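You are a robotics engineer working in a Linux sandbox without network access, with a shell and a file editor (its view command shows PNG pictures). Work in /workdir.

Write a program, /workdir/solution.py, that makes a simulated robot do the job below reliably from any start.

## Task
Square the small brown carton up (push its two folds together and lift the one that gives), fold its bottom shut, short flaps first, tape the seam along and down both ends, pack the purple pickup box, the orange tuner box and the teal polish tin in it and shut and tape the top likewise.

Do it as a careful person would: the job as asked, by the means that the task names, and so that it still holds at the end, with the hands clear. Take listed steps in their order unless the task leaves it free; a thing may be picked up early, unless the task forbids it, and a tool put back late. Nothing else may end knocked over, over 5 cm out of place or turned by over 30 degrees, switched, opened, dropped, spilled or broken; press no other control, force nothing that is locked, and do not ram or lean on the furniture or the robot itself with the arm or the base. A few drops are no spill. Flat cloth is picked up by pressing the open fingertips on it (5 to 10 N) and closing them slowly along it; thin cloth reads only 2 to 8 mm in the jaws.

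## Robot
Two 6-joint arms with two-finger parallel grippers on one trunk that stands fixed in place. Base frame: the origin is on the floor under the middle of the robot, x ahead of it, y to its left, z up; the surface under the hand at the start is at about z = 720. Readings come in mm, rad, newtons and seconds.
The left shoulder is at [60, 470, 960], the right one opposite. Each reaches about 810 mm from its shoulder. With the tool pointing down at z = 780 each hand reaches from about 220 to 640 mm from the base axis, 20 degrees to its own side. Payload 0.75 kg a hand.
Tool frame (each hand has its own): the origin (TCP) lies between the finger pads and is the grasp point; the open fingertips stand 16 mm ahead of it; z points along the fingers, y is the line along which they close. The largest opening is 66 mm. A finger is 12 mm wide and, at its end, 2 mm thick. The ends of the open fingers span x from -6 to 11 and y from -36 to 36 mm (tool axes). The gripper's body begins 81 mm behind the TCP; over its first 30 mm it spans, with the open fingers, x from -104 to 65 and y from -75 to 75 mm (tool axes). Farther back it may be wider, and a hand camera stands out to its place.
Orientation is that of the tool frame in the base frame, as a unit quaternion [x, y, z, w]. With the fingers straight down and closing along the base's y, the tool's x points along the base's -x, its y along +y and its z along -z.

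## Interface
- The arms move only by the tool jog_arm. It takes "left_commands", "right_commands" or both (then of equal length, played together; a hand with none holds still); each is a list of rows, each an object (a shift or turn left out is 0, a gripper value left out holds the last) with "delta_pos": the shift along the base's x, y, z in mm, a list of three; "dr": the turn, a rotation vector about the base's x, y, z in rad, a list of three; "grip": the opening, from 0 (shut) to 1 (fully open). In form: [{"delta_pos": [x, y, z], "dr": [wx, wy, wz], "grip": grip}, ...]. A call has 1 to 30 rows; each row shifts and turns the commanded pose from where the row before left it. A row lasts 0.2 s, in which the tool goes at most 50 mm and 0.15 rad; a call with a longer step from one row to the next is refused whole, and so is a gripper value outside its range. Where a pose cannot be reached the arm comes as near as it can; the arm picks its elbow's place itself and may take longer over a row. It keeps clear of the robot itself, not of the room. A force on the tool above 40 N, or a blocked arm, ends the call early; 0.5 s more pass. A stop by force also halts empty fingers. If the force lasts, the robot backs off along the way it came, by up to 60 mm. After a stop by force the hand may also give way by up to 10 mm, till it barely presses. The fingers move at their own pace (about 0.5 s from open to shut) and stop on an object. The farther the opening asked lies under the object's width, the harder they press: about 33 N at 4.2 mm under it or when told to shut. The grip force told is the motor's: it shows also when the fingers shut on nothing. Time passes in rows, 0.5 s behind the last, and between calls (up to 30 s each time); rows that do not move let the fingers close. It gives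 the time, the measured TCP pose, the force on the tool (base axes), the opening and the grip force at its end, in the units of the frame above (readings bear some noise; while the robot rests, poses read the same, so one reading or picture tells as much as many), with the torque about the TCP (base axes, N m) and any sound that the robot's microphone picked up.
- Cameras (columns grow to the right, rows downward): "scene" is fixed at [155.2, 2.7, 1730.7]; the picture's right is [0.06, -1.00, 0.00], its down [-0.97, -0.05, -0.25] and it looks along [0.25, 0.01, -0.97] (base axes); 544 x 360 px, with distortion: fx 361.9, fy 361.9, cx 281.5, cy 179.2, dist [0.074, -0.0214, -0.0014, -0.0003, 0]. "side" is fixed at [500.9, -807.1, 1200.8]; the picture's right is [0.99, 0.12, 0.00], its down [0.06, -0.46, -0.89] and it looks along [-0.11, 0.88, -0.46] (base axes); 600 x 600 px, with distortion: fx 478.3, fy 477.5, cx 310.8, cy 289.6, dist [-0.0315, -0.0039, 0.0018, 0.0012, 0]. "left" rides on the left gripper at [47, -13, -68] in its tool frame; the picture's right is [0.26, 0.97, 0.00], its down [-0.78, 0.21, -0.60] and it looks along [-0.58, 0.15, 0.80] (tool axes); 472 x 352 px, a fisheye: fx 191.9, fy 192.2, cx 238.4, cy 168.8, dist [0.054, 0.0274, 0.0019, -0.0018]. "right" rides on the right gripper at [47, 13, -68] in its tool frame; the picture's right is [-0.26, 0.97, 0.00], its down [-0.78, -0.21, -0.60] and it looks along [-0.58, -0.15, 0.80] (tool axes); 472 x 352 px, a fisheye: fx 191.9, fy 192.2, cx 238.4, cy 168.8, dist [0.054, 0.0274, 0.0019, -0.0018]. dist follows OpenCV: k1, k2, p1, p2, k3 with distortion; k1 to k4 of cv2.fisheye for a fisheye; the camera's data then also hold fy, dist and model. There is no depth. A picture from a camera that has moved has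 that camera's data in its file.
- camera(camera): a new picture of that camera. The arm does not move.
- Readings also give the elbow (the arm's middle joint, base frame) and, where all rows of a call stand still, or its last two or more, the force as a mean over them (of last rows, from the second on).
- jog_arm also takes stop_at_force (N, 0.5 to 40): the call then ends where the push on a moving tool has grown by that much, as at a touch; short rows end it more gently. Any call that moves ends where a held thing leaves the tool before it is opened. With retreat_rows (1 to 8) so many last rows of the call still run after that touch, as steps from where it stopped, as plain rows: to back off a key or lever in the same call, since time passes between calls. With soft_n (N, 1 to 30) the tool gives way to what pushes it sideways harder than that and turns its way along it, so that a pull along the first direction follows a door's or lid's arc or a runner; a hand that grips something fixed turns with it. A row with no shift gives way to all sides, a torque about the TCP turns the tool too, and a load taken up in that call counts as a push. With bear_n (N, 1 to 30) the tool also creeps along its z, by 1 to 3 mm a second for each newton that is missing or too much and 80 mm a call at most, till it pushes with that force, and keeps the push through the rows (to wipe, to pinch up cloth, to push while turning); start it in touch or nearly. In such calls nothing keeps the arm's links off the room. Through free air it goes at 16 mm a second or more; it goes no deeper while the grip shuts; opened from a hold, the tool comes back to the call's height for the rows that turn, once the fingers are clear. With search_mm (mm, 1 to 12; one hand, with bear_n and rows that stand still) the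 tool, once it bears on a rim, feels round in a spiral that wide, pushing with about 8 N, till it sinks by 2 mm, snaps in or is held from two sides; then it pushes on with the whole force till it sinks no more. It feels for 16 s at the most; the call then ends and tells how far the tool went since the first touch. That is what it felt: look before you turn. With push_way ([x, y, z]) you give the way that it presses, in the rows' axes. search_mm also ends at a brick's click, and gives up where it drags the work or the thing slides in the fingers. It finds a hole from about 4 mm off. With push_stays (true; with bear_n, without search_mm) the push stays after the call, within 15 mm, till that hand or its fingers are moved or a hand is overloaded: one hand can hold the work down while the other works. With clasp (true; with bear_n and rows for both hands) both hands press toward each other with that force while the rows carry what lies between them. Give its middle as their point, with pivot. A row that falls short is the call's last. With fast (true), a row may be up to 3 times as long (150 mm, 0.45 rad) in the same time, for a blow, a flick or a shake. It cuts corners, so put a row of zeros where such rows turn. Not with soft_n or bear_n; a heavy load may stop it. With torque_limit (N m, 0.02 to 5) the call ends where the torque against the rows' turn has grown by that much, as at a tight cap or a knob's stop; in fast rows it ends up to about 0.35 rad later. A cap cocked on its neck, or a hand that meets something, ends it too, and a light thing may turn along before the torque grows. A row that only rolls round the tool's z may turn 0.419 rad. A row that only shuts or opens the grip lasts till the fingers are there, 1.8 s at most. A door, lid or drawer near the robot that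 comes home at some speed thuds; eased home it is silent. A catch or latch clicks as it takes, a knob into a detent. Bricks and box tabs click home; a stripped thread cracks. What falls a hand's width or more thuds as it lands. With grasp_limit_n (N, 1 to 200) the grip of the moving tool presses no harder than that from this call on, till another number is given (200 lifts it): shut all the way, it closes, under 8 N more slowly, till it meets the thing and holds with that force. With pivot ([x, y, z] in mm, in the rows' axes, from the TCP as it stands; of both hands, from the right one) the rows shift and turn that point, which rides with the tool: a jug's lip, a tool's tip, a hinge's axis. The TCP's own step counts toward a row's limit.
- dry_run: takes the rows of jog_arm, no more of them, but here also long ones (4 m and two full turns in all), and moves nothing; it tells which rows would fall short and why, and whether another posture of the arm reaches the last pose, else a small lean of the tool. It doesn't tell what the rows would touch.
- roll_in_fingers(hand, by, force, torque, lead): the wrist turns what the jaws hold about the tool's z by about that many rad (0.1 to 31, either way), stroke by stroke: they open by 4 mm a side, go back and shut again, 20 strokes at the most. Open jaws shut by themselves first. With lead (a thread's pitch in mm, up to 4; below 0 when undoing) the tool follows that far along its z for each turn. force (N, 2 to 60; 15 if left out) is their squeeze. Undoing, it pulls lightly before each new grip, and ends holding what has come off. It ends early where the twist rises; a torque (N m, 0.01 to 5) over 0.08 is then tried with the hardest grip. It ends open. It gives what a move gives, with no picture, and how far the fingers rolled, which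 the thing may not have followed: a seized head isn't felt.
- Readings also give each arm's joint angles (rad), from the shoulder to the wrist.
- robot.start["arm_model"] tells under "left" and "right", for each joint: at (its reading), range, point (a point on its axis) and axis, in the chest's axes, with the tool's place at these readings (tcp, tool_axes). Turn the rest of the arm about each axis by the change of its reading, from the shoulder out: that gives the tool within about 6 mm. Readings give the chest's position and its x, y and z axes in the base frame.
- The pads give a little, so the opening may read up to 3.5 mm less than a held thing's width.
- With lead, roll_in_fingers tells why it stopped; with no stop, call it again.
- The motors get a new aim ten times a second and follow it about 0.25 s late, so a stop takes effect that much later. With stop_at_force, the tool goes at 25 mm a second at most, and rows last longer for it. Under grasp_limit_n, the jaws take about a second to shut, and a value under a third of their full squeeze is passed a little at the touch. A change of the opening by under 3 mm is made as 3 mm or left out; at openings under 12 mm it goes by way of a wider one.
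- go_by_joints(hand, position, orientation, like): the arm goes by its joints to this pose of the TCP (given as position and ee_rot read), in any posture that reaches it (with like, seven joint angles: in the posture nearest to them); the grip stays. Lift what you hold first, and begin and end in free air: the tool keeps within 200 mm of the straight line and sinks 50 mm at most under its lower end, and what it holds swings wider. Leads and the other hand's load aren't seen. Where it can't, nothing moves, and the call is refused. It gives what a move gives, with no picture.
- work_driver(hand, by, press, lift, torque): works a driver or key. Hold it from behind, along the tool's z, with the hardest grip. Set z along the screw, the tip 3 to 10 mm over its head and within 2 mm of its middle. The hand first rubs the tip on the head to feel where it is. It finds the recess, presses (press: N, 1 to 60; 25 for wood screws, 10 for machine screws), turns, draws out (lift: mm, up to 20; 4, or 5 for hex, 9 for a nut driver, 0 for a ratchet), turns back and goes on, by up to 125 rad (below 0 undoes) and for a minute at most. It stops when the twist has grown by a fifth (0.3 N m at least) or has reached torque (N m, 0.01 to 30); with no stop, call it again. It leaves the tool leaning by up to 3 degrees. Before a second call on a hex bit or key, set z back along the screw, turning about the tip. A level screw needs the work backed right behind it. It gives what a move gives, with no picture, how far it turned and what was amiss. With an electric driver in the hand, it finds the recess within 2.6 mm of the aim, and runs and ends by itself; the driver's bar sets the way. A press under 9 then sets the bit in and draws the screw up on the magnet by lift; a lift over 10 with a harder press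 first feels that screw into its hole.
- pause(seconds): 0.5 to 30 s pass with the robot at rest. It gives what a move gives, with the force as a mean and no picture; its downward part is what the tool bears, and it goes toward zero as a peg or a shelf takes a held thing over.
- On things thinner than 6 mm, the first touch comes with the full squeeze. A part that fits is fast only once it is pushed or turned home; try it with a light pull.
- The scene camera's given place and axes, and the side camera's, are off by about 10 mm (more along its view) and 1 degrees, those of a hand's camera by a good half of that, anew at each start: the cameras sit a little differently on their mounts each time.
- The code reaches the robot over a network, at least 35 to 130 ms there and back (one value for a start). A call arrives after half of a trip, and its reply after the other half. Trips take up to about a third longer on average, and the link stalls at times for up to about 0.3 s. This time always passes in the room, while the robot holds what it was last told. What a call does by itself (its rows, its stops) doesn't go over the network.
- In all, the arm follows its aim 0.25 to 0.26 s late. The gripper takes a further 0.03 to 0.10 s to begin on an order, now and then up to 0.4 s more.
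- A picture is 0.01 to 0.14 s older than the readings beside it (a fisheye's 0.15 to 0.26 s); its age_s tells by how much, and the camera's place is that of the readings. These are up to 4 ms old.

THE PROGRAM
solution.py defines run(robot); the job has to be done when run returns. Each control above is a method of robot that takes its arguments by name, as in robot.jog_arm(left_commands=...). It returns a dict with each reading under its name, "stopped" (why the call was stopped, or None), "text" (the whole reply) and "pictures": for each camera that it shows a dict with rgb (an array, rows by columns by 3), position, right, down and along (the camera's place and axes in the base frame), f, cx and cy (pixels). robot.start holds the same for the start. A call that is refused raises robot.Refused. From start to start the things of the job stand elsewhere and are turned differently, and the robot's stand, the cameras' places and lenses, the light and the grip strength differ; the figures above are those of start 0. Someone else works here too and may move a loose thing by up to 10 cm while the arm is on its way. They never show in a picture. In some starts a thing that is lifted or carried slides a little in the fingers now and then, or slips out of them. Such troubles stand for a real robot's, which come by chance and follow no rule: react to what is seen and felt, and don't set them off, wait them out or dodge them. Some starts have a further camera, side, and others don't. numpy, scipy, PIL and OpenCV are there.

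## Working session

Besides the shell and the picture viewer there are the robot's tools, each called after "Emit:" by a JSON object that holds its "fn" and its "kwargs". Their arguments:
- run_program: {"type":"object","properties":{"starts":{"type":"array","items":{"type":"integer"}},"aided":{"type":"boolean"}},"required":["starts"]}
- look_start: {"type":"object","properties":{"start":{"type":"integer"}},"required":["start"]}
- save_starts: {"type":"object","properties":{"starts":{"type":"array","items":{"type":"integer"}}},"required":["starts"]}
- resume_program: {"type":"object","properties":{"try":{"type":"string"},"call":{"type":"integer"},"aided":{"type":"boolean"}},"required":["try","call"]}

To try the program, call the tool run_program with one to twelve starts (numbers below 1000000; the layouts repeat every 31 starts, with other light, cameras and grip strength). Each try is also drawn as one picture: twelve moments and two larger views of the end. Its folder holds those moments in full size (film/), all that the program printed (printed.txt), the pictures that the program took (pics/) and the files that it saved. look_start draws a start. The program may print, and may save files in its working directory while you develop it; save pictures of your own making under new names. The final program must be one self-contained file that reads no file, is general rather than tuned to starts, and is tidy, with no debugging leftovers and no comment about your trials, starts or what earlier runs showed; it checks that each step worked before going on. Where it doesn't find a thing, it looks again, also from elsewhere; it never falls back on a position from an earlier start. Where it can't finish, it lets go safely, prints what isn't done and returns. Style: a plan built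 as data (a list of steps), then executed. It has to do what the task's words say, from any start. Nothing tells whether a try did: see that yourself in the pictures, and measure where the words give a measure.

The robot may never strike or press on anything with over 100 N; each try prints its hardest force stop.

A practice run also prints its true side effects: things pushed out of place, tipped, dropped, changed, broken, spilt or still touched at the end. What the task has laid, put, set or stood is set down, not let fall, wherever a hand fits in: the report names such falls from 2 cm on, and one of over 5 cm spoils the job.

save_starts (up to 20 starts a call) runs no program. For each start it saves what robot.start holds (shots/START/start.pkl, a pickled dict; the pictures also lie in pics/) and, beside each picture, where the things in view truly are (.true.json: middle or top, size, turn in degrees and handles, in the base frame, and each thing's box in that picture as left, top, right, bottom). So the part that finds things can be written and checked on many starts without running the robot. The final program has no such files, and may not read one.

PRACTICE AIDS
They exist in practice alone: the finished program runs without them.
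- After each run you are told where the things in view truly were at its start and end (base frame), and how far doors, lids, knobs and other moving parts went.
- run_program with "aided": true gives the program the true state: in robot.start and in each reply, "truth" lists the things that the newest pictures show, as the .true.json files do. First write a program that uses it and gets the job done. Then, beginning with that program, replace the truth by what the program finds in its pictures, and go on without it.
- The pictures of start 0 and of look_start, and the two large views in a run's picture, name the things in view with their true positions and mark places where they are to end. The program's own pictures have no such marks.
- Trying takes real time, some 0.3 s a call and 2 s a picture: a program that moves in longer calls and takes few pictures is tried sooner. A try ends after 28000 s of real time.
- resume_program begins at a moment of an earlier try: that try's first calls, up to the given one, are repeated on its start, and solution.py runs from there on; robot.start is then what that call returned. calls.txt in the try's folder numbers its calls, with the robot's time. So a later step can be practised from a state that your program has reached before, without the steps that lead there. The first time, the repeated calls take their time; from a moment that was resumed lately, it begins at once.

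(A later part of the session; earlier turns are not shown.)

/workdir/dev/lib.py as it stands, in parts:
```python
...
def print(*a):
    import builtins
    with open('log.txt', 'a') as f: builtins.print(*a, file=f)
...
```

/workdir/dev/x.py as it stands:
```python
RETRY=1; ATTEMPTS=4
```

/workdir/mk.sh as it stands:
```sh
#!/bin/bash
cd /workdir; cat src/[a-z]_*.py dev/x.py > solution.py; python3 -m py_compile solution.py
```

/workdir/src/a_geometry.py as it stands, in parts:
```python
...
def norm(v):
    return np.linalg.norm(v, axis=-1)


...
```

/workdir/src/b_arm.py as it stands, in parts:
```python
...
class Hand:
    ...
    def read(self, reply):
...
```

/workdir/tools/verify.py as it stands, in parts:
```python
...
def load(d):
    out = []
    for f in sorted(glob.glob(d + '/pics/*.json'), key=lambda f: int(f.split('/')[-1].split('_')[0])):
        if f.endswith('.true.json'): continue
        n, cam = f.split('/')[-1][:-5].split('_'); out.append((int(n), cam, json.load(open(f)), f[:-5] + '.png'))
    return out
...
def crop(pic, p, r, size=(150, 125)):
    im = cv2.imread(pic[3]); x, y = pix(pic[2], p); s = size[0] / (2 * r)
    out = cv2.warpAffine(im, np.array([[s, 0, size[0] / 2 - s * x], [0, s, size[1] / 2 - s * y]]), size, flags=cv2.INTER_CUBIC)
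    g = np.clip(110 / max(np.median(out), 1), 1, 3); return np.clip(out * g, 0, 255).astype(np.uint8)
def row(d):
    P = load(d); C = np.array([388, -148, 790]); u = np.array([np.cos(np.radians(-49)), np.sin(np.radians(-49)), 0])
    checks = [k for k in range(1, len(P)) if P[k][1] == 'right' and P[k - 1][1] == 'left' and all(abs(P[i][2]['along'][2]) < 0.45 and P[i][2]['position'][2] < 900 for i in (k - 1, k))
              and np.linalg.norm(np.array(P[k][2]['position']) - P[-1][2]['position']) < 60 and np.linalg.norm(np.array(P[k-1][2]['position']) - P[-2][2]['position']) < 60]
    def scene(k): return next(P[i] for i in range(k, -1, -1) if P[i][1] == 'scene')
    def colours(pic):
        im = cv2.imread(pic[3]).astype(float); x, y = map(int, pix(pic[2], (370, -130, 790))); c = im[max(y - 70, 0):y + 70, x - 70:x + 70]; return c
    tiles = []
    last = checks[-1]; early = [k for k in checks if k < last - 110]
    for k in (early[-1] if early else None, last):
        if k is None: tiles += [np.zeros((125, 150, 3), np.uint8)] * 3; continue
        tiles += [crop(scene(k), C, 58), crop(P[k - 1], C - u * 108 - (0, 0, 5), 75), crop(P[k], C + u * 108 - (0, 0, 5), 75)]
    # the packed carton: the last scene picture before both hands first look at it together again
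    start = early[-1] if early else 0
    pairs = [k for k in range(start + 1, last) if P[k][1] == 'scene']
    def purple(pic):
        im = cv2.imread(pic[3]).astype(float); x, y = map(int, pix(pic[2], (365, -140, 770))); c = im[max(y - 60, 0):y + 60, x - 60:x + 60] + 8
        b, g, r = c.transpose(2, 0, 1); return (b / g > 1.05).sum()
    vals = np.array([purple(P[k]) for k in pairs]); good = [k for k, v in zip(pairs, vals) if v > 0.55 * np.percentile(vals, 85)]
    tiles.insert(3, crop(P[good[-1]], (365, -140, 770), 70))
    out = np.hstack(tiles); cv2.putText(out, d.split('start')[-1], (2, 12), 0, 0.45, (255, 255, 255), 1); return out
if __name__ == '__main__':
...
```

View /workdir/view/m.png

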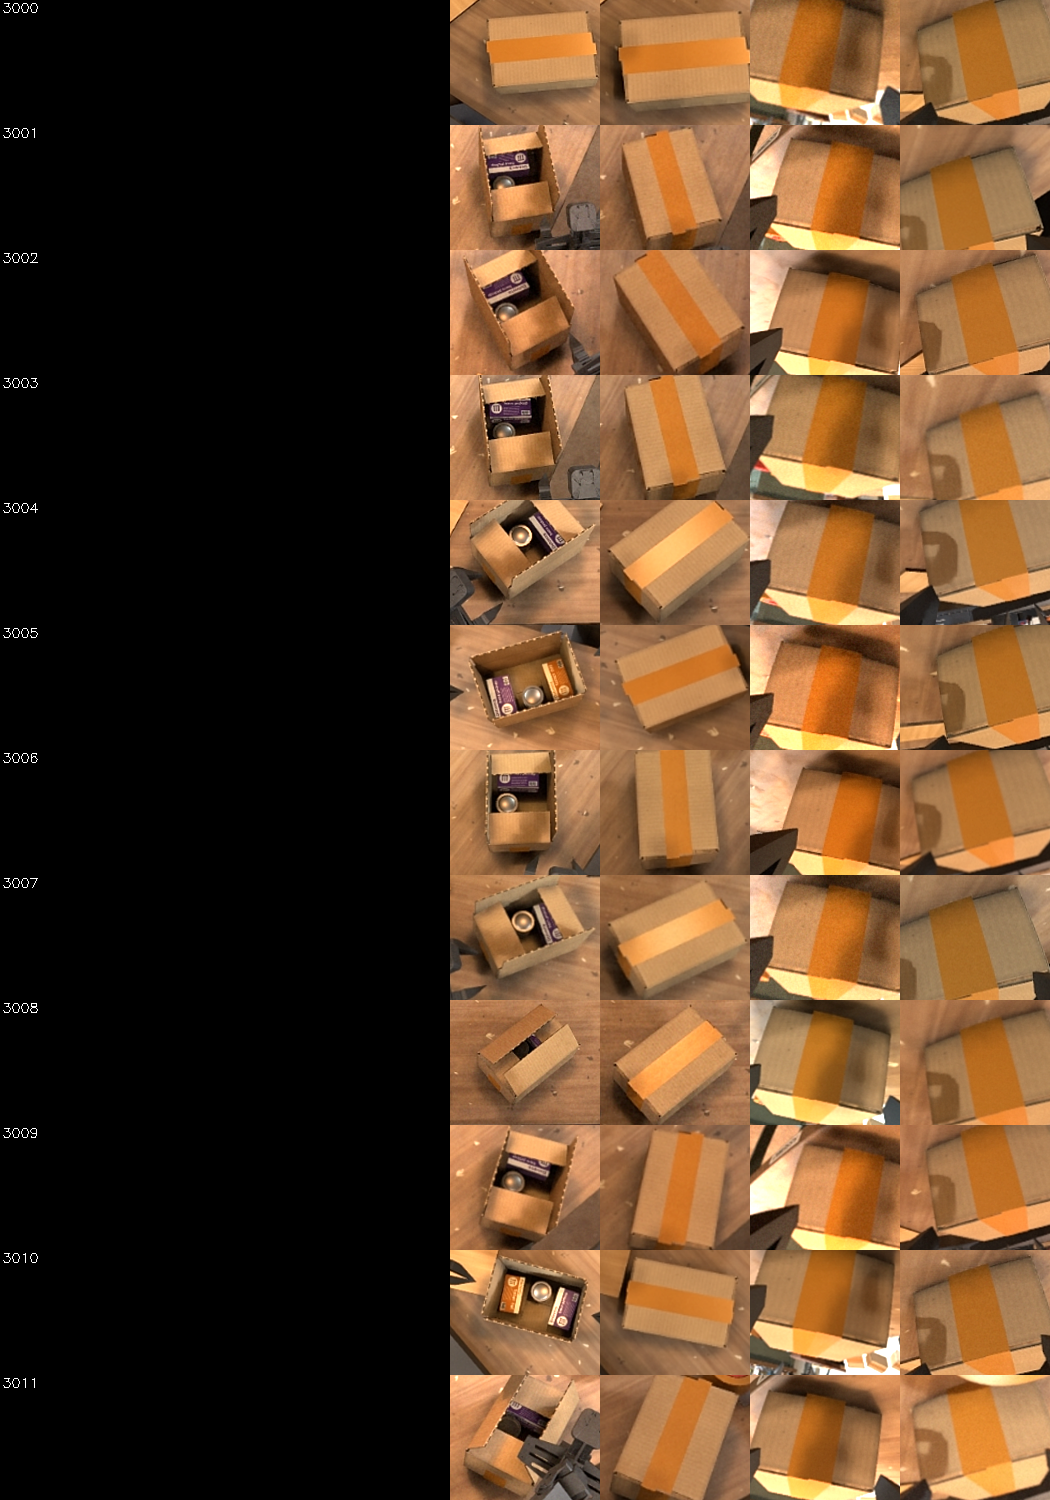

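```bash
cd /workdir && python3 - <<'EOF'
exec(open('tools/verify.py').read().split("if __name__")[0])
P = load('runs/096_start3000')
print(len(P)); print([(k, p[0], p[1][:2], np.round(p[2]['position']).astype(int).tolist()) if p[1] in ('left','right') else (k,p[0],p[1][:2]) for k,p in enumerate(P) if k > 130])
EOF
```

```text
244
[(131, 507, 'le', [238, 524, 1152]), (132, 509, 'sc'), (133, 510, 'si'), (134, 511, 'le', [238, 524, 1152]), (135, 514, 'le', [370, 101, 892]), (136, 531, 'sc'), (137, 532, 'si'), (138, 533, 'le', [238, 524, 1150]), (139, 535, 'sc'), (140, 536, 'si'), (141, 537, 'le', [237, 524, 1150]), (142, 540, 'ri', [228, -29, 849]), (143, 562, 'sc'), (144, 563, 'si'), (145, 564, 'sc'), (146, 566, 'sc'), (147, 567, 'si'), (148, 568, 'le', [235, 523, 1150]), (149, 570, 'sc'), (150, 571, 'si'), (151, 572, 'le', [235, 523, 1150]), (152, 575, 'le', [452, 68, 895]), (153, 592, 'sc'), (154, 593, 'si'), (155, 594, 'le', [238, 524, 1152]), (156, 596, 'sc'), (157, 597, 'si'), (158, 598, 'le', [238, 524, 1152]), (159, 601, 'ri', [229, -22, 851]), (160, 625, 'sc'), (161, 626, 'si'), (162, 627, 'sc'), (163, 629, 'sc'), (164, 630, 'si'), (165, 631, 'le', [236, 524, 1151]), (166, 633, 'sc'), (167, 634, 'si'), (168, 635, 'le', [236, 524, 1151]), (169, 638, 'le', [472, 148, 867]), (170, 655, 'sc'), (171, 656, 'si'), (172, 657, 'le', [240, 524, 1151]), (173, 659, 'sc'), (174, 660, 'si'), (175, 661, 'le', [239, 524, 1151]), (176, 664, 'ri', [225, -41, 853]), (177, 680, 'sc'), (178, 681, 'si'), (179, 682, 'sc'), (180, 685, 'sc'), (181, 686, 'si'), (182, 696, 'sc'), (183, 697, 'si'), (184, 702, 'sc'), (185, 703, 'le', [232, 49, 921]), (186, 704, 'ri', [496, -340, 915]), (187, 706, 'sc'), (188, 707, 'si'), (189, 708, 'le', [232, 49, 921]), (190, 709, 'ri', [497, -340, 916]), (191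, 722, 'sc'), (192, 723, 'si'), (193, 728, 'sc'), (194, 729, 'le', [229, 47, 921]), (195, 730, 'ri', [497, -341, 916]), (196, 732, 'sc'), (197, 733, 'si'), (198, 734, 'le', [229, 47, 922]), (199, 735, 'ri', [497, -341, 916]), (200, 743, 'sc'), (201, 744, 'le', [189, 23, 903]), (202, 745, 'ri', [546, -313, 925]), (203, 747, 'sc'), (204, 748, 'si'), (205, 749, 'le', [189, 23, 903]), (206, 750, 'ri', [546, -313, 925]), (207, 774, 'sc'), (208, 775, 'si'), (209, 780, 'sc'), (210, 781, 'si'), (211, 782, 'le', [220, -98, 954]), (212, 783, 'ri', [509, -215, 958]), (213, 796, 'sc'), (214, 797, 'si'), (215, 800, 'sc'), (216, 801, 'si'), (217, 811, 'sc'), (218, 812, 'si'), (219, 813, 'sc'), (220, 815, 'sc'), (221, 816, 'si'), (222, 817, 'ri', [232, -521, 1147]), (223, 821, 'ri', [383, -515, 917]), (224, 836, 'sc'), (225, 837, 'si'), (226, 838, 'le', [293, -66, 908]), (227, 846, 'sc'), (228, 847, 'si'), (229, 848, 'le', [289, -66, 862]), (230, 850, 'sc'), (231, 851, 'le', [289, -66, 862]), (232, 859, 'ri', [454, -358, 1043]), (233, 880, 'ri', [149, 49, 978]), (234, 912, 'sc'), (235, 913, 'si'), (236, 914, 'ri', [228, -520, 1148]), (237, 915, 'sc'), (238, 916, 'si'), (239, 917, 'sc'), (240, 922, 'sc'), (241, 923, 'si'), (242, 924, 'le', [189, 75, 860]), (243, 925, 'ri', [541, -383, 867])]
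```

```bash
cd /workdir && python3 - <<'EOF'
exec(open('tools/verify.py').read().split("if __name__")[0])
P = load('runs/096_start3000')
print([(k, p[0], p[1][:2], np.round(p[2]['position']).astype(int).tolist()) if p[1] in ('left','right') else (k,p[0],p[1][:2]) for k,p in enumerate(P) if 80 < k < 131])
EOF
grep -c camera runs/096_start3000/calls.txt
```

```text
[(81, 299, 'si'), (82, 300, 'le', [242, -74, 1037]), (83, 301, 'ri', [519, -213, 1025]), (84, 314, 'sc'), (85, 315, 'si'), (86, 318, 'sc'), (87, 319, 'si'), (88, 329, 'sc'), (89, 330, 'si'), (90, 331, 'sc'), (91, 333, 'sc'), (92, 334, 'si'), (93, 335, 'ri', [233, -519, 1148]), (94, 339, 'ri', [382, -585, 916]), (95, 355, 'sc'), (96, 356, 'si'), (97, 357, 'le', [286, -69, 988]), (98, 365, 'sc'), (99, 366, 'si'), (100, 367, 'le', [287, -67, 930]), (101, 369, 'sc'), (102, 370, 'le', [287, -67, 930]), (103, 380, 'ri', [465, -351, 1107]), (104, 404, 'ri', [133, 24, 1044]), (105, 437, 'sc'), (106, 438, 'si'), (107, 439, 'ri', [226, -517, 1149]), (108, 440, 'sc'), (109, 441, 'si'), (110, 442, 'sc'), (111, 446, 'sc'), (112, 447, 'si'), (113, 448, 'le', [175, 60, 944]), (114, 449, 'ri', [551, -369, 936]), (115, 454, 'sc'), (116, 455, 'si'), (117, 465, 'sc'), (118, 466, 'si'), (119, 470, 'sc'), (120, 471, 'si'), (121, 472, 'le', [261, 138, 903]), (122, 473, 'ri', [465, -293, 944]), (123, 486, 'sc'), (124, 487, 'si'), (125, 491, 'sc'), (126, 492, 'si'), (127, 502, 'sc'), (128, 503, 'si'), (129, 505, 'sc'), (130, 506, 'si')]
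240
```

```bash
cd /workdir && python3 - <<'EOF'
s = open('tools/verify.py').read()
a = s.index("    checks = [k"); b = s.index("    out = np.hstack")
s = s[:a] + '''    near = lambda i, j: np.linalg.norm((np.array(P[i][2]['position']) - P[j][2]['position'])[:2]) < 50
    checks = [k for k in range(1, len(P)) if P[k][1] == 'right' and P[k - 1][1] == 'left' and all(abs(P[i][2]['along'][2]) < 0.55 for i in (k - 1, k)) and near(k, -1) and near(k - 1, -2)]
    def scene(k): return next(P[i] for i in range(k, -1, -1) if P[i][1] == 'scene')
    tiles = []
    last = checks[-1]; early = [k for k in checks if P[k][2]['position'][2] > 905]
    for k, up in ((early[-1] if early else None, 70), (last, 0)):
        if k is None: tiles += [np.zeros((125, 150, 3), np.uint8)] * 3; continue
        c = C + (0, 0, up)
        tiles += [crop(scene(k), c + (0, 0, 20), 66), crop(P[k - 1], c - u * 108, 80), crop(P[k], c + u * 108, 80)]
    singles = [k for k in range(early[-1] if early else 1, last) if P[k][1] == 'right' and P[k - 1][1] != 'left' or P[k][1] == 'right' and P[k][0] - P[k - 1][0] > 1]
    singles = [k for k in singles if P[k][2]['position'][2] < 900 and P[k][2]['position'][1] > -200]
    k = next(k for k in range(singles[-1], last) if P[k][1] == 'right' and P[k - 1][1] == 'left' and P[k][0] - P[k - 1][0] == 1)
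    pic = [P[i] for i in range(singles[-1], k) if P[i][1] == 'scene'][-2]
    tiles.insert(3, crop(pic, (385, -150, 790), 72))
''' + s[b:]
open('tools/verify.py', 'w').write(s)
EOF
python3 tools/verify.py 096_start
```

```text
(no output)
```

View /workdir/view/m.png

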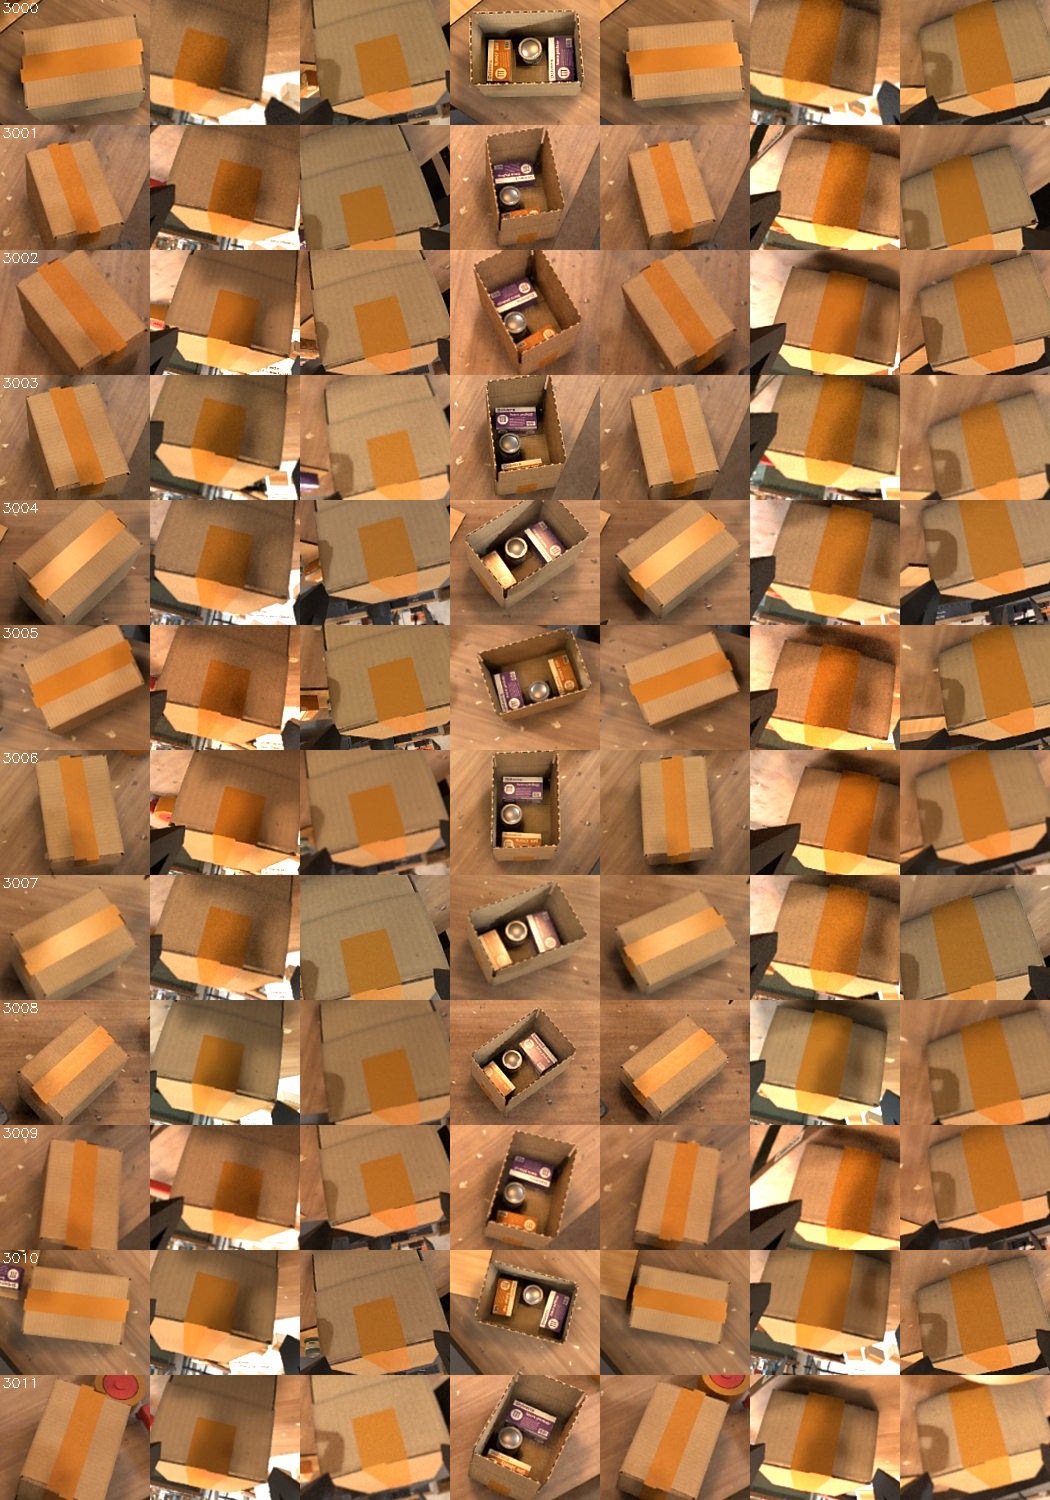

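```bash
cd /workdir && cat src/h_flaps.py
```

```text
# ---------------------------------------------------------------------------------------------------------------------
# Folding the upper flaps of the standing carton
# ---------------------------------------------------------------------------------------------------------------------
HANDED = 1
STANCES = list(product((0, -8, 8), (54, 48, 60)))


def pinching(carton, wall, roll, bend):
    """The hand's pose with a short flap, bent so far, between its fingers."""
    hinge, out = carton.hinge(wall)
    return Pose(hinge + Z * (FLAP - 20), aim(azimuth(out) + roll, 0)).turned(np.cross(out, Z), bend, hinge)


def set_in_place(job, goal, wall=RIGHT, bend=0):
    """Carry the carton by a short flap to the goal, then bend that flap in while turning its wall square."""
    def path(carton, roll):
        first = carton.upper_bends[wall]
        pinch, end = (pinching(place, wall, roll, first) for place in (carton, goal.sheared(carton.shear)))
        bent = [pinching(goal.sheared(shear), wall, roll, angle)
                for shear, angle in np.linspace((carton.shear, first), (95, bend), 5)[1:] if bend]
        return [replace(pinch.back(60), gap=36), pinch, pinch + Z * 14, end + Z * 14, end, *bent]

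    hand = job.right
    roll = min((90, -90), key=lambda roll: job.effort({hand: path(job.carton, roll)}, 'carton'))
    job.reach(hand, path(job.carton, roll), 'carton')
    above, pinch, lifted, over, down, *bent = path(job.check('carton', hand), roll)
    job.settle({hand: above.toward(pinch, 0.25)}, speed=70)
    job.move({hand: pinch}, speed=60)
    job.grasp(hand, 'flap', 0.3, 8)
    job.settle({hand: [lifted, over]}, speed=60, spin=20)
    job.move({hand: down}, speed=25)
    sh(job, 'down', hand)
    if bend:
        job.move({hand: bent}, spin=16)
        job.wait(3)
        sh(job, 'bent', hand)
        job.move({hand: pinching(goal.sheared(92), wall, roll, bend * 0.55)}, spin=18)
    job.let_go(hand, 40)
    job.shift({hand: -hand.at.R[:, 2] * 80}, speed=80)
    bends = job.carton.upper_bends.copy()
    bends[wall] = max(bends[wall], bend * 0.55)
    job.see('carton', *(goal.bent(*bends).sheared(shear) for shear in ((88, 79) if bend else (90,))))


def from_end(carton, hand, stance, depth, side, height, roll=0, gap=0, force=(0, 0, 0)):
    """A hand that reaches in from its own end of the carton, swerved and tilted by the stance.

    Its inner fingertip lies so far in from that end, in from the hand's own long flap, and above the hinges."""
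    along = carton.axes[:, 0] * hand.side
    inward = np.cross(Z, along) * HANDED
    R = aim(azimuth(along) + stance[0], stance[1])
    point = carton.middle + along * (depth - LONG / 2) + inward * (side - SHORT / 2) + Z * (LONG_HINGE + height)
    return Pose.touching(point, turn(np.cross(Z, inward), roll) @ R, TIP + Y * np.sign(R[:, 1] @ inward) * gap / 2, gap,
                         along * force[0] + inward * force[1] - Z * force[2])


def short_push(carton, hand, stance):
    bend = carton.upper_bends[LEFT if hand.side > 0 else RIGHT]
    arc = [from_end(carton, hand, stance, 45 * sind(angle) - 5 * cosd(angle), 70, 45 * cosd(angle) + 7 * sind(angle) - 3.5,
                    force=(push * cosd(angle), 0, push * sind(angle)))
           for angle, push in (*zip((0, 15, 30), (0, 0, 1) if bend > 15 else (3, 6, 5)), (50, 2), (70, 3), (90, 4), (104, 4))]
    under = [from_end(carton, hand, stance, depth, 70, height) for depth, height in (
        ((-75, 90), (-70, 24)) if bend < -12 else ((-35, 90), (-25, 42)))]
    return [*under, *arc, from_end(carton, hand, stance, 5, 70, 45), from_end(carton, hand, stance, -35, 70, 90)]


def spreading(carton, hand, stance):
    """Shut fingers inside a long flap, which bend it out of the short flaps' way."""
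    return [from_end(carton, hand, (stance[0], stance[1] - 8), *place) for place in (
        (85, 30, 130), (100, 28, 52), (100, -20, 48), (100, 22, 55), (85, 22, 130))]


def forking(carton, hand, stance):
    """Open fingers astride a long flap: the inner one holds the short flap down, the outer one rolls the long flap over."""
    def on_rim(roll, gap, side, push, down=14):
        pose = from_end(carton, hand, stance, 38, side, 0, roll, gap, (0, push, down))
        finger = gripper_parts(gap, hand.side)[0 if pose.contact[1] > 0 else 1] @ pose.R.T + pose.p - pose.point()
        tips, roots, along = finger[:4], finger[8:12], carton.axes[:, 0] * hand.side
        share = (-38 - tips @ along) / ((roots - tips) @ along)
        return pose + -Z * ((tips + (roots - tips) * share[:, None])[:, 2].min() + 2)

    return [from_end(carton, hand, stance, *place, gap=JAWS) for place in ((-35, 34, 90), (-25, 34, 36), (20, 34, 30))] + [
        on_rim(*stage) for stage in ((0, 66, 34, 0), (22, 66, 35, 1), (36, 64, 37, 4), (46, 57, 39, 5), (54, 46, 42, 4),
                                     (58, 35, 44, 3), (61, 24, 46, 2), (61, 24, 46, 0, 0), (60, 36, 45, 0, 0),
                                     (58, 48, 43, 0, 0), (56, 60, 42, 0, 0))] + [
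        from_end(carton, hand, stance, depth, 42, height, 56, 60) for depth, height in ((38, 9), (-30, 14), (-40, 70))]


def long_push(carton, hand, stance):
    stance = (stance[0], stance[1] - 8)
    arc = [from_end(carton, hand, stance, 100, 46 * sind(bend) - 4 * cosd(bend), 46 * cosd(bend) + 7 * sind(bend),
                    force=(0, push * cosd(bend), push * sind(bend)))
           for bend, push in ((15, 0), (30, 2), (45, 4), (60, 5), (75, 6), (90, 8))]
    return [from_end(carton, hand, stance, 70, -20, 120), from_end(carton, hand, stance, 100, -12, 55), *arc,
            from_end(carton, hand, stance, 100, 5, 60), from_end(carton, hand, stance, 60, -10, 130)]


def see_short_flaps(job):
    """See from both ends whether each short flap leans out, stands upright or is folded."""
    views = job.views(*job.hands, fixed=['scene'])
    for wall in RIGHT, LEFT:
        bends = job.carton.upper_bends
        job.look('carton', views, [job.carton.bent(*np.where(np.arange(4) == wall, bend, bends)) for bend in (-35, 0, 28, 62)])


def best_stance(job, carton, hand, moves):
    """The least cost at which the hand makes the moves, and the stance for it."""
    return min((job.effort({hand: moves(carton, hand, stance)}, 'carton') + k / 50, stance) for k, stance in enumerate(STANCES))


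def folding_site(job):
    """The place for folding, drawn back toward the robot where the right hand would else be short of room."""
    def cost(back):
        farthest = standing_carton(*site(job, x - back + 12, y, yaw - back / 5 + 4), TOP)
        return best_stance(job, farthest, job.right, forking)[0] + back / 15

    x, y, yaw = WORK
    back = min((0, 12, 24), key=cost)
    return x - back, y, yaw - back / 5


def take_stance(job, moves):
    """Bring both hands to where they can best make the moves, and give their paths after a last look."""
    stances = {hand: best_stance(job, job.carton, hand, moves)[1] for hand in job.hands}
    for hand in job.hands:
        job.reach(hand, moves(job.carton, hand, stances[hand]), 'carton')
    log('  stances', *stances.values())
    if job.carton.upper_bends[[FRONT, BACK]].max() < 15:
        see_short_flaps(job)
    carton = job.check('carton', *job.hands)
    return list(zip(*(moves(carton, hand, stances[hand]) for hand in job.hands)))


def follow(job, pairs, bearing=False, **options):
    """Move both hands on, then make up for how far each has been pushed aside. Bearing hands find their own height."""
    job.move(job.both(pairs), **options)
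    sh(job, '', *job.hands)
    for hand in job.hands:
        hand.sag = hand.sag - np.clip(at_height(hand.miss, 0) * 0.4, -3, 3)
        if bearing:
            hand.learn(Z * np.clip(hand.miss[2], -5, 5))


def spread_long_flaps(job):
    _, inside, out, back, clear = take_stance(job, spreading)
    job.settle(job.both([inside]), speed=70)
    follow(job, [out], speed=30)
    job.move(job.both([back, clear]), speed=70)
    job.see('carton', job.carton.bent(*job.carton.upper_bends * (0, 1, 0, 1) - (8, 0, 8, 0)))


def push_short_flaps(job, start, ready, *rest):
    """Push both short flaps in from either end, unless they catch on the long ones."""
    *arc, back, clear = rest
    job.settle(job.both([ready]))
    follow(job, arc[:3], speed=25)
    if sum(hand.miss @ job.carton.axes[:, 0] * -hand.side for hand in job.hands) > 24:
        job.move(job.both([ready, start]), speed=60)
    else:
        follow(job, arc[3:5], speed=30)
        follow(job, arc[5:], speed=30)
        job.wait(4)
        job.release(*job.hands)
        job.move(job.both([back, clear]), speed=80)
        job.things['carton'] = job.carton.bent(0, 62, 0, 62)
    job.see('carton')


def fold_short_flaps(job):
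    place = folding_site(job)
    for wall in RIGHT, LEFT:
        if job.carton.upper_end == BOTTOM and (wall not in job.creased or job.carton.shear < 80):
            set_in_place(job, standing_carton(*site(job, *place), BOTTOM), wall, 51)
            job.creased.add(wall)
    if abs(job.carton.shear - 90) > 10:
        raise Trouble('the walls do not stand square')
    for again in (False, True, True):
        bring(job, *place, ease=1 + again)
        path = take_stance(job, short_push)
        front, right, back, left = job.carton.upper_bends
        if min(right, left) > 42:
            return
        if again or max(front, back) > 8:
            spread_long_flaps(job)
            path = take_stance(job, short_push)
        push_short_flaps(job, *path)
    raise Trouble('a short flap has not stayed folded')


def roll_long_flaps(job):
    """Roll the long flaps part of the way over the short ones, which would else stand in their way."""
    _, ready, over, *rolls, loose, out, clear = take_stance(job, forking)
    job.settle(job.both([ready]))
    job.move(job.both([over]), speed=50)
    sags, pressing, easing = [hand.sag for hand in job.hands], rolls[:-4], rolls[-4:]
    try:
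        for pair in pressing:
            follow(job, [pair], bearing=True, speed=35, spin=20)
        job.wait(5)
    except Trouble as trouble:
        print(f'rolling the long flaps: {trouble}')
        easing = easing[1:]
    job.left.sag, job.right.sag = sags
    for pair in easing:
        job.move(job.both([pair]), speed=40)
        sh(job, 'eased', *job.hands)
    job.move(job.both([loose]), speed=30)
    sh(job, 'loose', *job.hands)
    job.move(job.both([out, clear]), speed=60)
    job.see('carton', *(job.carton.bent(long, short, long, short) for long, short in ((27, 85), (12, 72), (0, 62))))
    if job.carton.upper_bends[[FRONT, BACK]].min() < 12:
        raise Trouble('a long flap has not come over the short ones')


def fold_long_flaps(job):
    roomy = max(best_stance(job, job.carton, hand, forking)[0] for hand in job.hands) < 1.6
    bring(job, *folding_site(job), ease=1 + roomy)
    if job.carton.upper_bends[[FRONT, BACK]].min() < 20:
        roll_long_flaps(job)
    _, ready, *arc, back, clear = take_stance(job, long_push)
    job.settle(job.both([ready]))
    for part in (arc[:2], arc[2:4], arc[4:]):
        follow(job, part, speed=30)
    job.wait(5)
    job.release(*job.hands)
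    job.move(job.both([back, clear]), speed=80)
    job.see('carton', job.carton.bent(54, 87, 54, 87), job.carton.bent(30, 80, 30, 80))
    if job.carton.upper_bends[[FRONT, BACK]].min() < 42:
        raise Trouble('a long flap has not stayed folded')
```

```bash
cd /workdir && grep -H "rolling the long\|long flap has" runs/09[2345]_start*/log.txt | cut -c1-170; for r in 092 093 094 095; do echo $r; grep -h -B1 "^[0-9]* TROUBLE" runs/${r}_start*/log.txt | grep -v "TROUBLE\|^--" | sed 's/^[0-9]* //' | cut -c1-100 | sed 's/row [0-9]*/row n/' | sort | uniq -c | sort -rn; done
```

```text
092
      3 tape the top: the tape does not hold the seam and both ends
      3 tape the bottom: the carton is not where or as it should be
      3 stand it on end: the carton has moved
      3 pack the tin: the tin has moved
      3 pack the purple box: stopped in row n (left hand): the held thing left the tool; the commanded pose 
      2 tape the top: the tape does not take hold
      2 tape the bottom: the tape does not hold the seam and both ends
      2 tape the bottom: the roller does not come to rest on the flaps
      2 tape the bottom: the roller does not come to rest on the end
      2 pack the orange box: stopped in row n (left hand): the held thing left the tool; the commanded pose 
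      1 tape the bottom: the tape does not take hold
      1 tape the bottom: stopped in row n (right hand): the held thing left the tool; the commanded pose is 
      1 tape the bottom: stopped in row n (right hand): the held thing left the tool; the commanded pose is
      1 tape the bottom: stopped in row n (right hand): the force on the tool passed its limit at 40 N (the
      1 pack the tin: the carton does not slide into place
      1 pack the orange box: the orange box has moved
093
      4 pack the purple box: the purple box has moved
      4 fold the long bottom flaps: the right hand has no room for its next move
      3 stand it on end: a pose was out of reach
      3 fold the long top flaps: the carton has moved
      2 square the carton up: a pose was out of reach
      2 pack the tin: the tin has moved
      2 fold the long top flaps: a pose was out of reach
      1 tape the top: stopped in row n (right hand): the held thing left the tool; the commanded pose is no
      1 tape the bottom: the roller is not where it should be on the carton
      1 tape the bottom: a pose was out of reach
      1 pack the purple box: stopped in row n (left hand): the arm was blocked; the commanded pose is now th
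      1 pack the orange box: stopped in row n (right hand): the held thing left the tool; the commanded pose
      1 fold the long top flaps: stopped in row n (left hand): the force on the tool passed its limit at 40 
094
      4 fold the long top flaps: the right hand has no room for its next move
      2 pack the purple box: stopped in row n (right hand): the held thing left the tool; the commanded pose
      2 pack the orange box: a finger has landed on the orange box
      1 tape the bottom: stopped in row n (right hand): the held thing left the tool; the commanded pose is 
      1 stand it on end: the carton has moved
      1 square the carton up: a pose was out of reach
      1 pack the purple box: stopped in row n (right hand): the held thing left the tool; the commanded pos
      1 pack the orange box: stopped in row n (right hand): the held thing left the tool; the commanded pose
095
      4 square the carton up: the left hand has no room for its next move
      2 tape the bottom: the tape does not hold the seam and both ends
      2 tape the bottom: stopped in row n (right hand): the held thing left the tool; the commanded pose is 
      2 pack the tin: stopped in row n (right hand): the held thing left the tool; the commanded pose is now
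      2 pack the orange box: stopped in row n (left hand): the held thing left the tool; the commanded pose 
      1 tape the top: stopped in row n (right hand): the held thing left the tool; the commanded pose is now
      1 tape the bottom: the roller does not come to rest on the end
      1 tape the bottom: stopped in row n (right hand): the held thing left the tool; the commanded pose is
      1 tape the bottom: stopped in row n (left hand): the force on the tool passed its limit at 40 N (the r
      1 square the carton up: stopped in row n (right hand): the force on the tool passed its limit at 42 N 
      1 pack the tin: stopped in row n (left hand): the held thing left the tool; the commanded pose is now
      1 pack the purple box: stopped in row n (right hand): the held thing left the tool; the commanded pose
      1 pack the purple box: a finger has landed on the purple box
      1 pack the orange box: the orange box is not between the fingers
      1 pack the orange box: the orange box has moved
```

```bash
cd /workdir && for s in 3005 3011; do grep -v "jog_arm$\|camera$\|pause$" runs/096_start$s/calls.txt | cut -c1-200; python3 - <<EOF
exec(open('tools/verify.py').read().split("if __name__")[0])
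P = load('runs/096_start$s')
print([(p[0], p[1][:2], *np.round(p[2]['position']).astype(int).tolist()[2:]) if p[1] in ('left','right') else (p[0],p[1][:2]) for k,p in enumerate(P) if k > len(P) - 95 and k < len(P) - 25 and p[1] != 'side'])
EOF
done
```

```text
125 272.4 s go_by_joints
144 300.1 s go_by_joints
228 446.8 s go_by_joints
258 490.4 s go_by_joints
452 891.9 s go_by_joints
465 918.0 s go_by_joints
748 1367.4 s go_by_joints
751 1374.8 s go_by_joints
775 1402.9 s go_by_joints
778 1408.8 s go_by_joints
788 1430.9 s go_by_joints
801 1453.9 s go_by_joints
806 1459.7 s go_by_joints
809 1466.0 s go_by_joints
840 1505.8 s go_by_joints
843 1511.7 s go_by_joints
[(683, 'le', 907), (700, 'sc'), (702, 'le', 1157), (704, 'sc'), (706, 'le', 1157), (709, 'ri', 851), (726, 'sc'), (728, 'sc'), (731, 'sc'), (743, 'sc'), (749, 'sc'), (750, 'le', 926), (751, 'ri', 913), (753, 'sc'), (755, 'le', 926), (756, 'ri', 913), (769, 'sc'), (775, 'sc'), (776, 'le', 924), (777, 'ri', 914), (779, 'sc'), (781, 'le', 924), (782, 'ri', 914), (790, 'sc'), (791, 'le', 900), (792, 'ri', 907), (794, 'sc'), (796, 'le', 900), (797, 'ri', 907), (816, 'sc'), (820, 'sc'), (826, 'sc'), (839, 'sc'), (848, 'sc'), (849, 'le', 904), (850, 'ri', 914), (852, 'sc'), (854, 'le', 904), (855, 'ri', 914), (881, 'sc'), (887, 'sc'), (889, 'le', 954), (890, 'ri', 951), (902, 'sc'), (906, 'sc'), (917, 'sc'), (921, 'sc'), (932, 'sc')]
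156 323.8 s go_by_joints
174 350.2 s go_by_joints
255 489.3 s go_by_joints
258 497.4 s go_by_joints
288 537.2 s go_by_joints
291 543.5 s go_by_joints
535 1046.6 s go_by_joints
549 1074.5 s go_by_joints
792 1454.9 s go_by_joints
795 1462.1 s go_by_joints
819 1489.4 s go_by_joints
822 1495.6 s go_by_joints
832 1516.5 s go_by_joints
845 1540.2 s go_by_joints
850 1545.8 s go_by_joints
853 1552.0 s go_by_joints
884 1593.1 s go_by_joints
887 1599.5 s go_by_joints
[(720, 'le', 1156), (722, 'sc'), (724, 'le', 1156), (727, 'le', 905), (743, 'sc'), (745, 'le', 1152), (747, 'sc'), (749, 'le', 1152), (752, 'ri', 855), (770, 'sc'), (772, 'sc'), (775, 'sc'), (787, 'sc'), (793, 'sc'), (794, 'le', 926), (795, 'ri', 916), (797, 'sc'), (799, 'le', 926), (800, 'ri', 916), (813, 'sc'), (819, 'sc'), (820, 'le', 923), (821, 'ri', 916), (823, 'sc'), (825, 'le', 923), (826, 'ri', 916), (834, 'sc'), (835, 'le', 899), (836, 'ri', 925), (838, 'sc'), (840, 'le', 899), (841, 'ri', 925), (860, 'sc'), (864, 'sc'), (870, 'sc'), (883, 'sc'), (892, 'sc'), (893, 'le', 905), (894, 'ri', 914), (896, 'sc'), (898, 'le', 905), (899, 'ri', 914), (925, 'sc'), (931, 'sc'), (933, 'le', 953), (934, 'ri', 956), (946, 'sc'), (950, 'sc'), (961, 'sc')]
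```

```bash
cd /workdir && sed -n 752,782p runs/096_start3005/calls.txt | tr '\n' ';'; echo; python3 - <<'EOF'
exec(open('tools/verify.py').read().split("if __name__")[0])
rows = []
for s, ns in ((3005, (794, 796, 797, 816, 852, 854, 855)), (3011, (838, 840, 841, 860, 896, 898, 899))):
    P = {p[0]: p for p in load('runs/096_start%d' % s)}
    t = [crop(P[n], (370, -135, 830), 75 if P[n][1] == 'scene' else 150, (300, 250)) for n in ns]
    rows += [np.hstack(t[:4]), np.hstack(t[4:] + [t[0] * 0])]
cv2.imwrite('view/m.png', np.vstack(rows))
EOF
```

```text
752 1375.8 s jog_arm;753 1376.8 s pause;754 1376.9 s camera;755 1377.0 s camera;756 1377.1 s camera;757 1380.0 s pause;758 1380.1 s camera;759 1380.2 s camera;760 1380.3 s camera;761 1380.3 s camera;762 1381.9 s jog_arm;763 1382.9 s jog_arm;764 1384.5 s jog_arm;765 1386.3 s jog_arm;766 1388.1 s jog_arm;767 1389.5 s jog_arm;768 1390.8 s jog_arm;769 1392.2 s jog_arm;770 1393.5 s jog_arm;771 1394.8 s jog_arm;772 1395.6 s jog_arm;773 1398.4 s jog_arm;774 1399.5 s jog_arm;775 1402.9 s go_by_joints;776 1403.7 s jog_arm;777 1404.9 s jog_arm;778 1408.8 s go_by_joints;779 1409.7 s jog_arm;780 1409.8 s camera;781 1409.9 s camera;782 1412.2 s jog_arm;
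```

View /workdir/view/m.png

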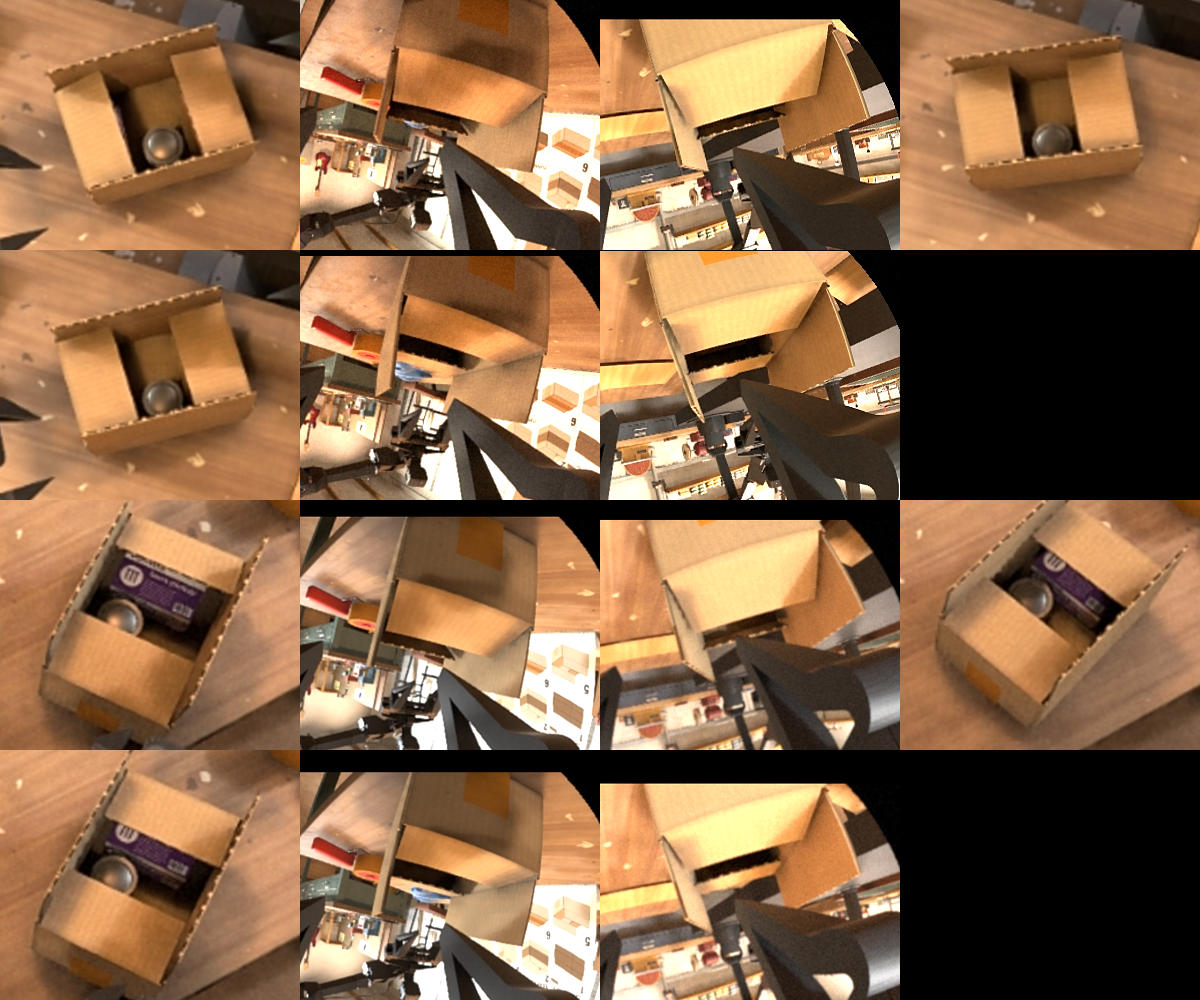

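```bash
cd /workdir && echo "RETRY=1" > dev/x.py && ./mk.sh
```

```text
(no output)
```

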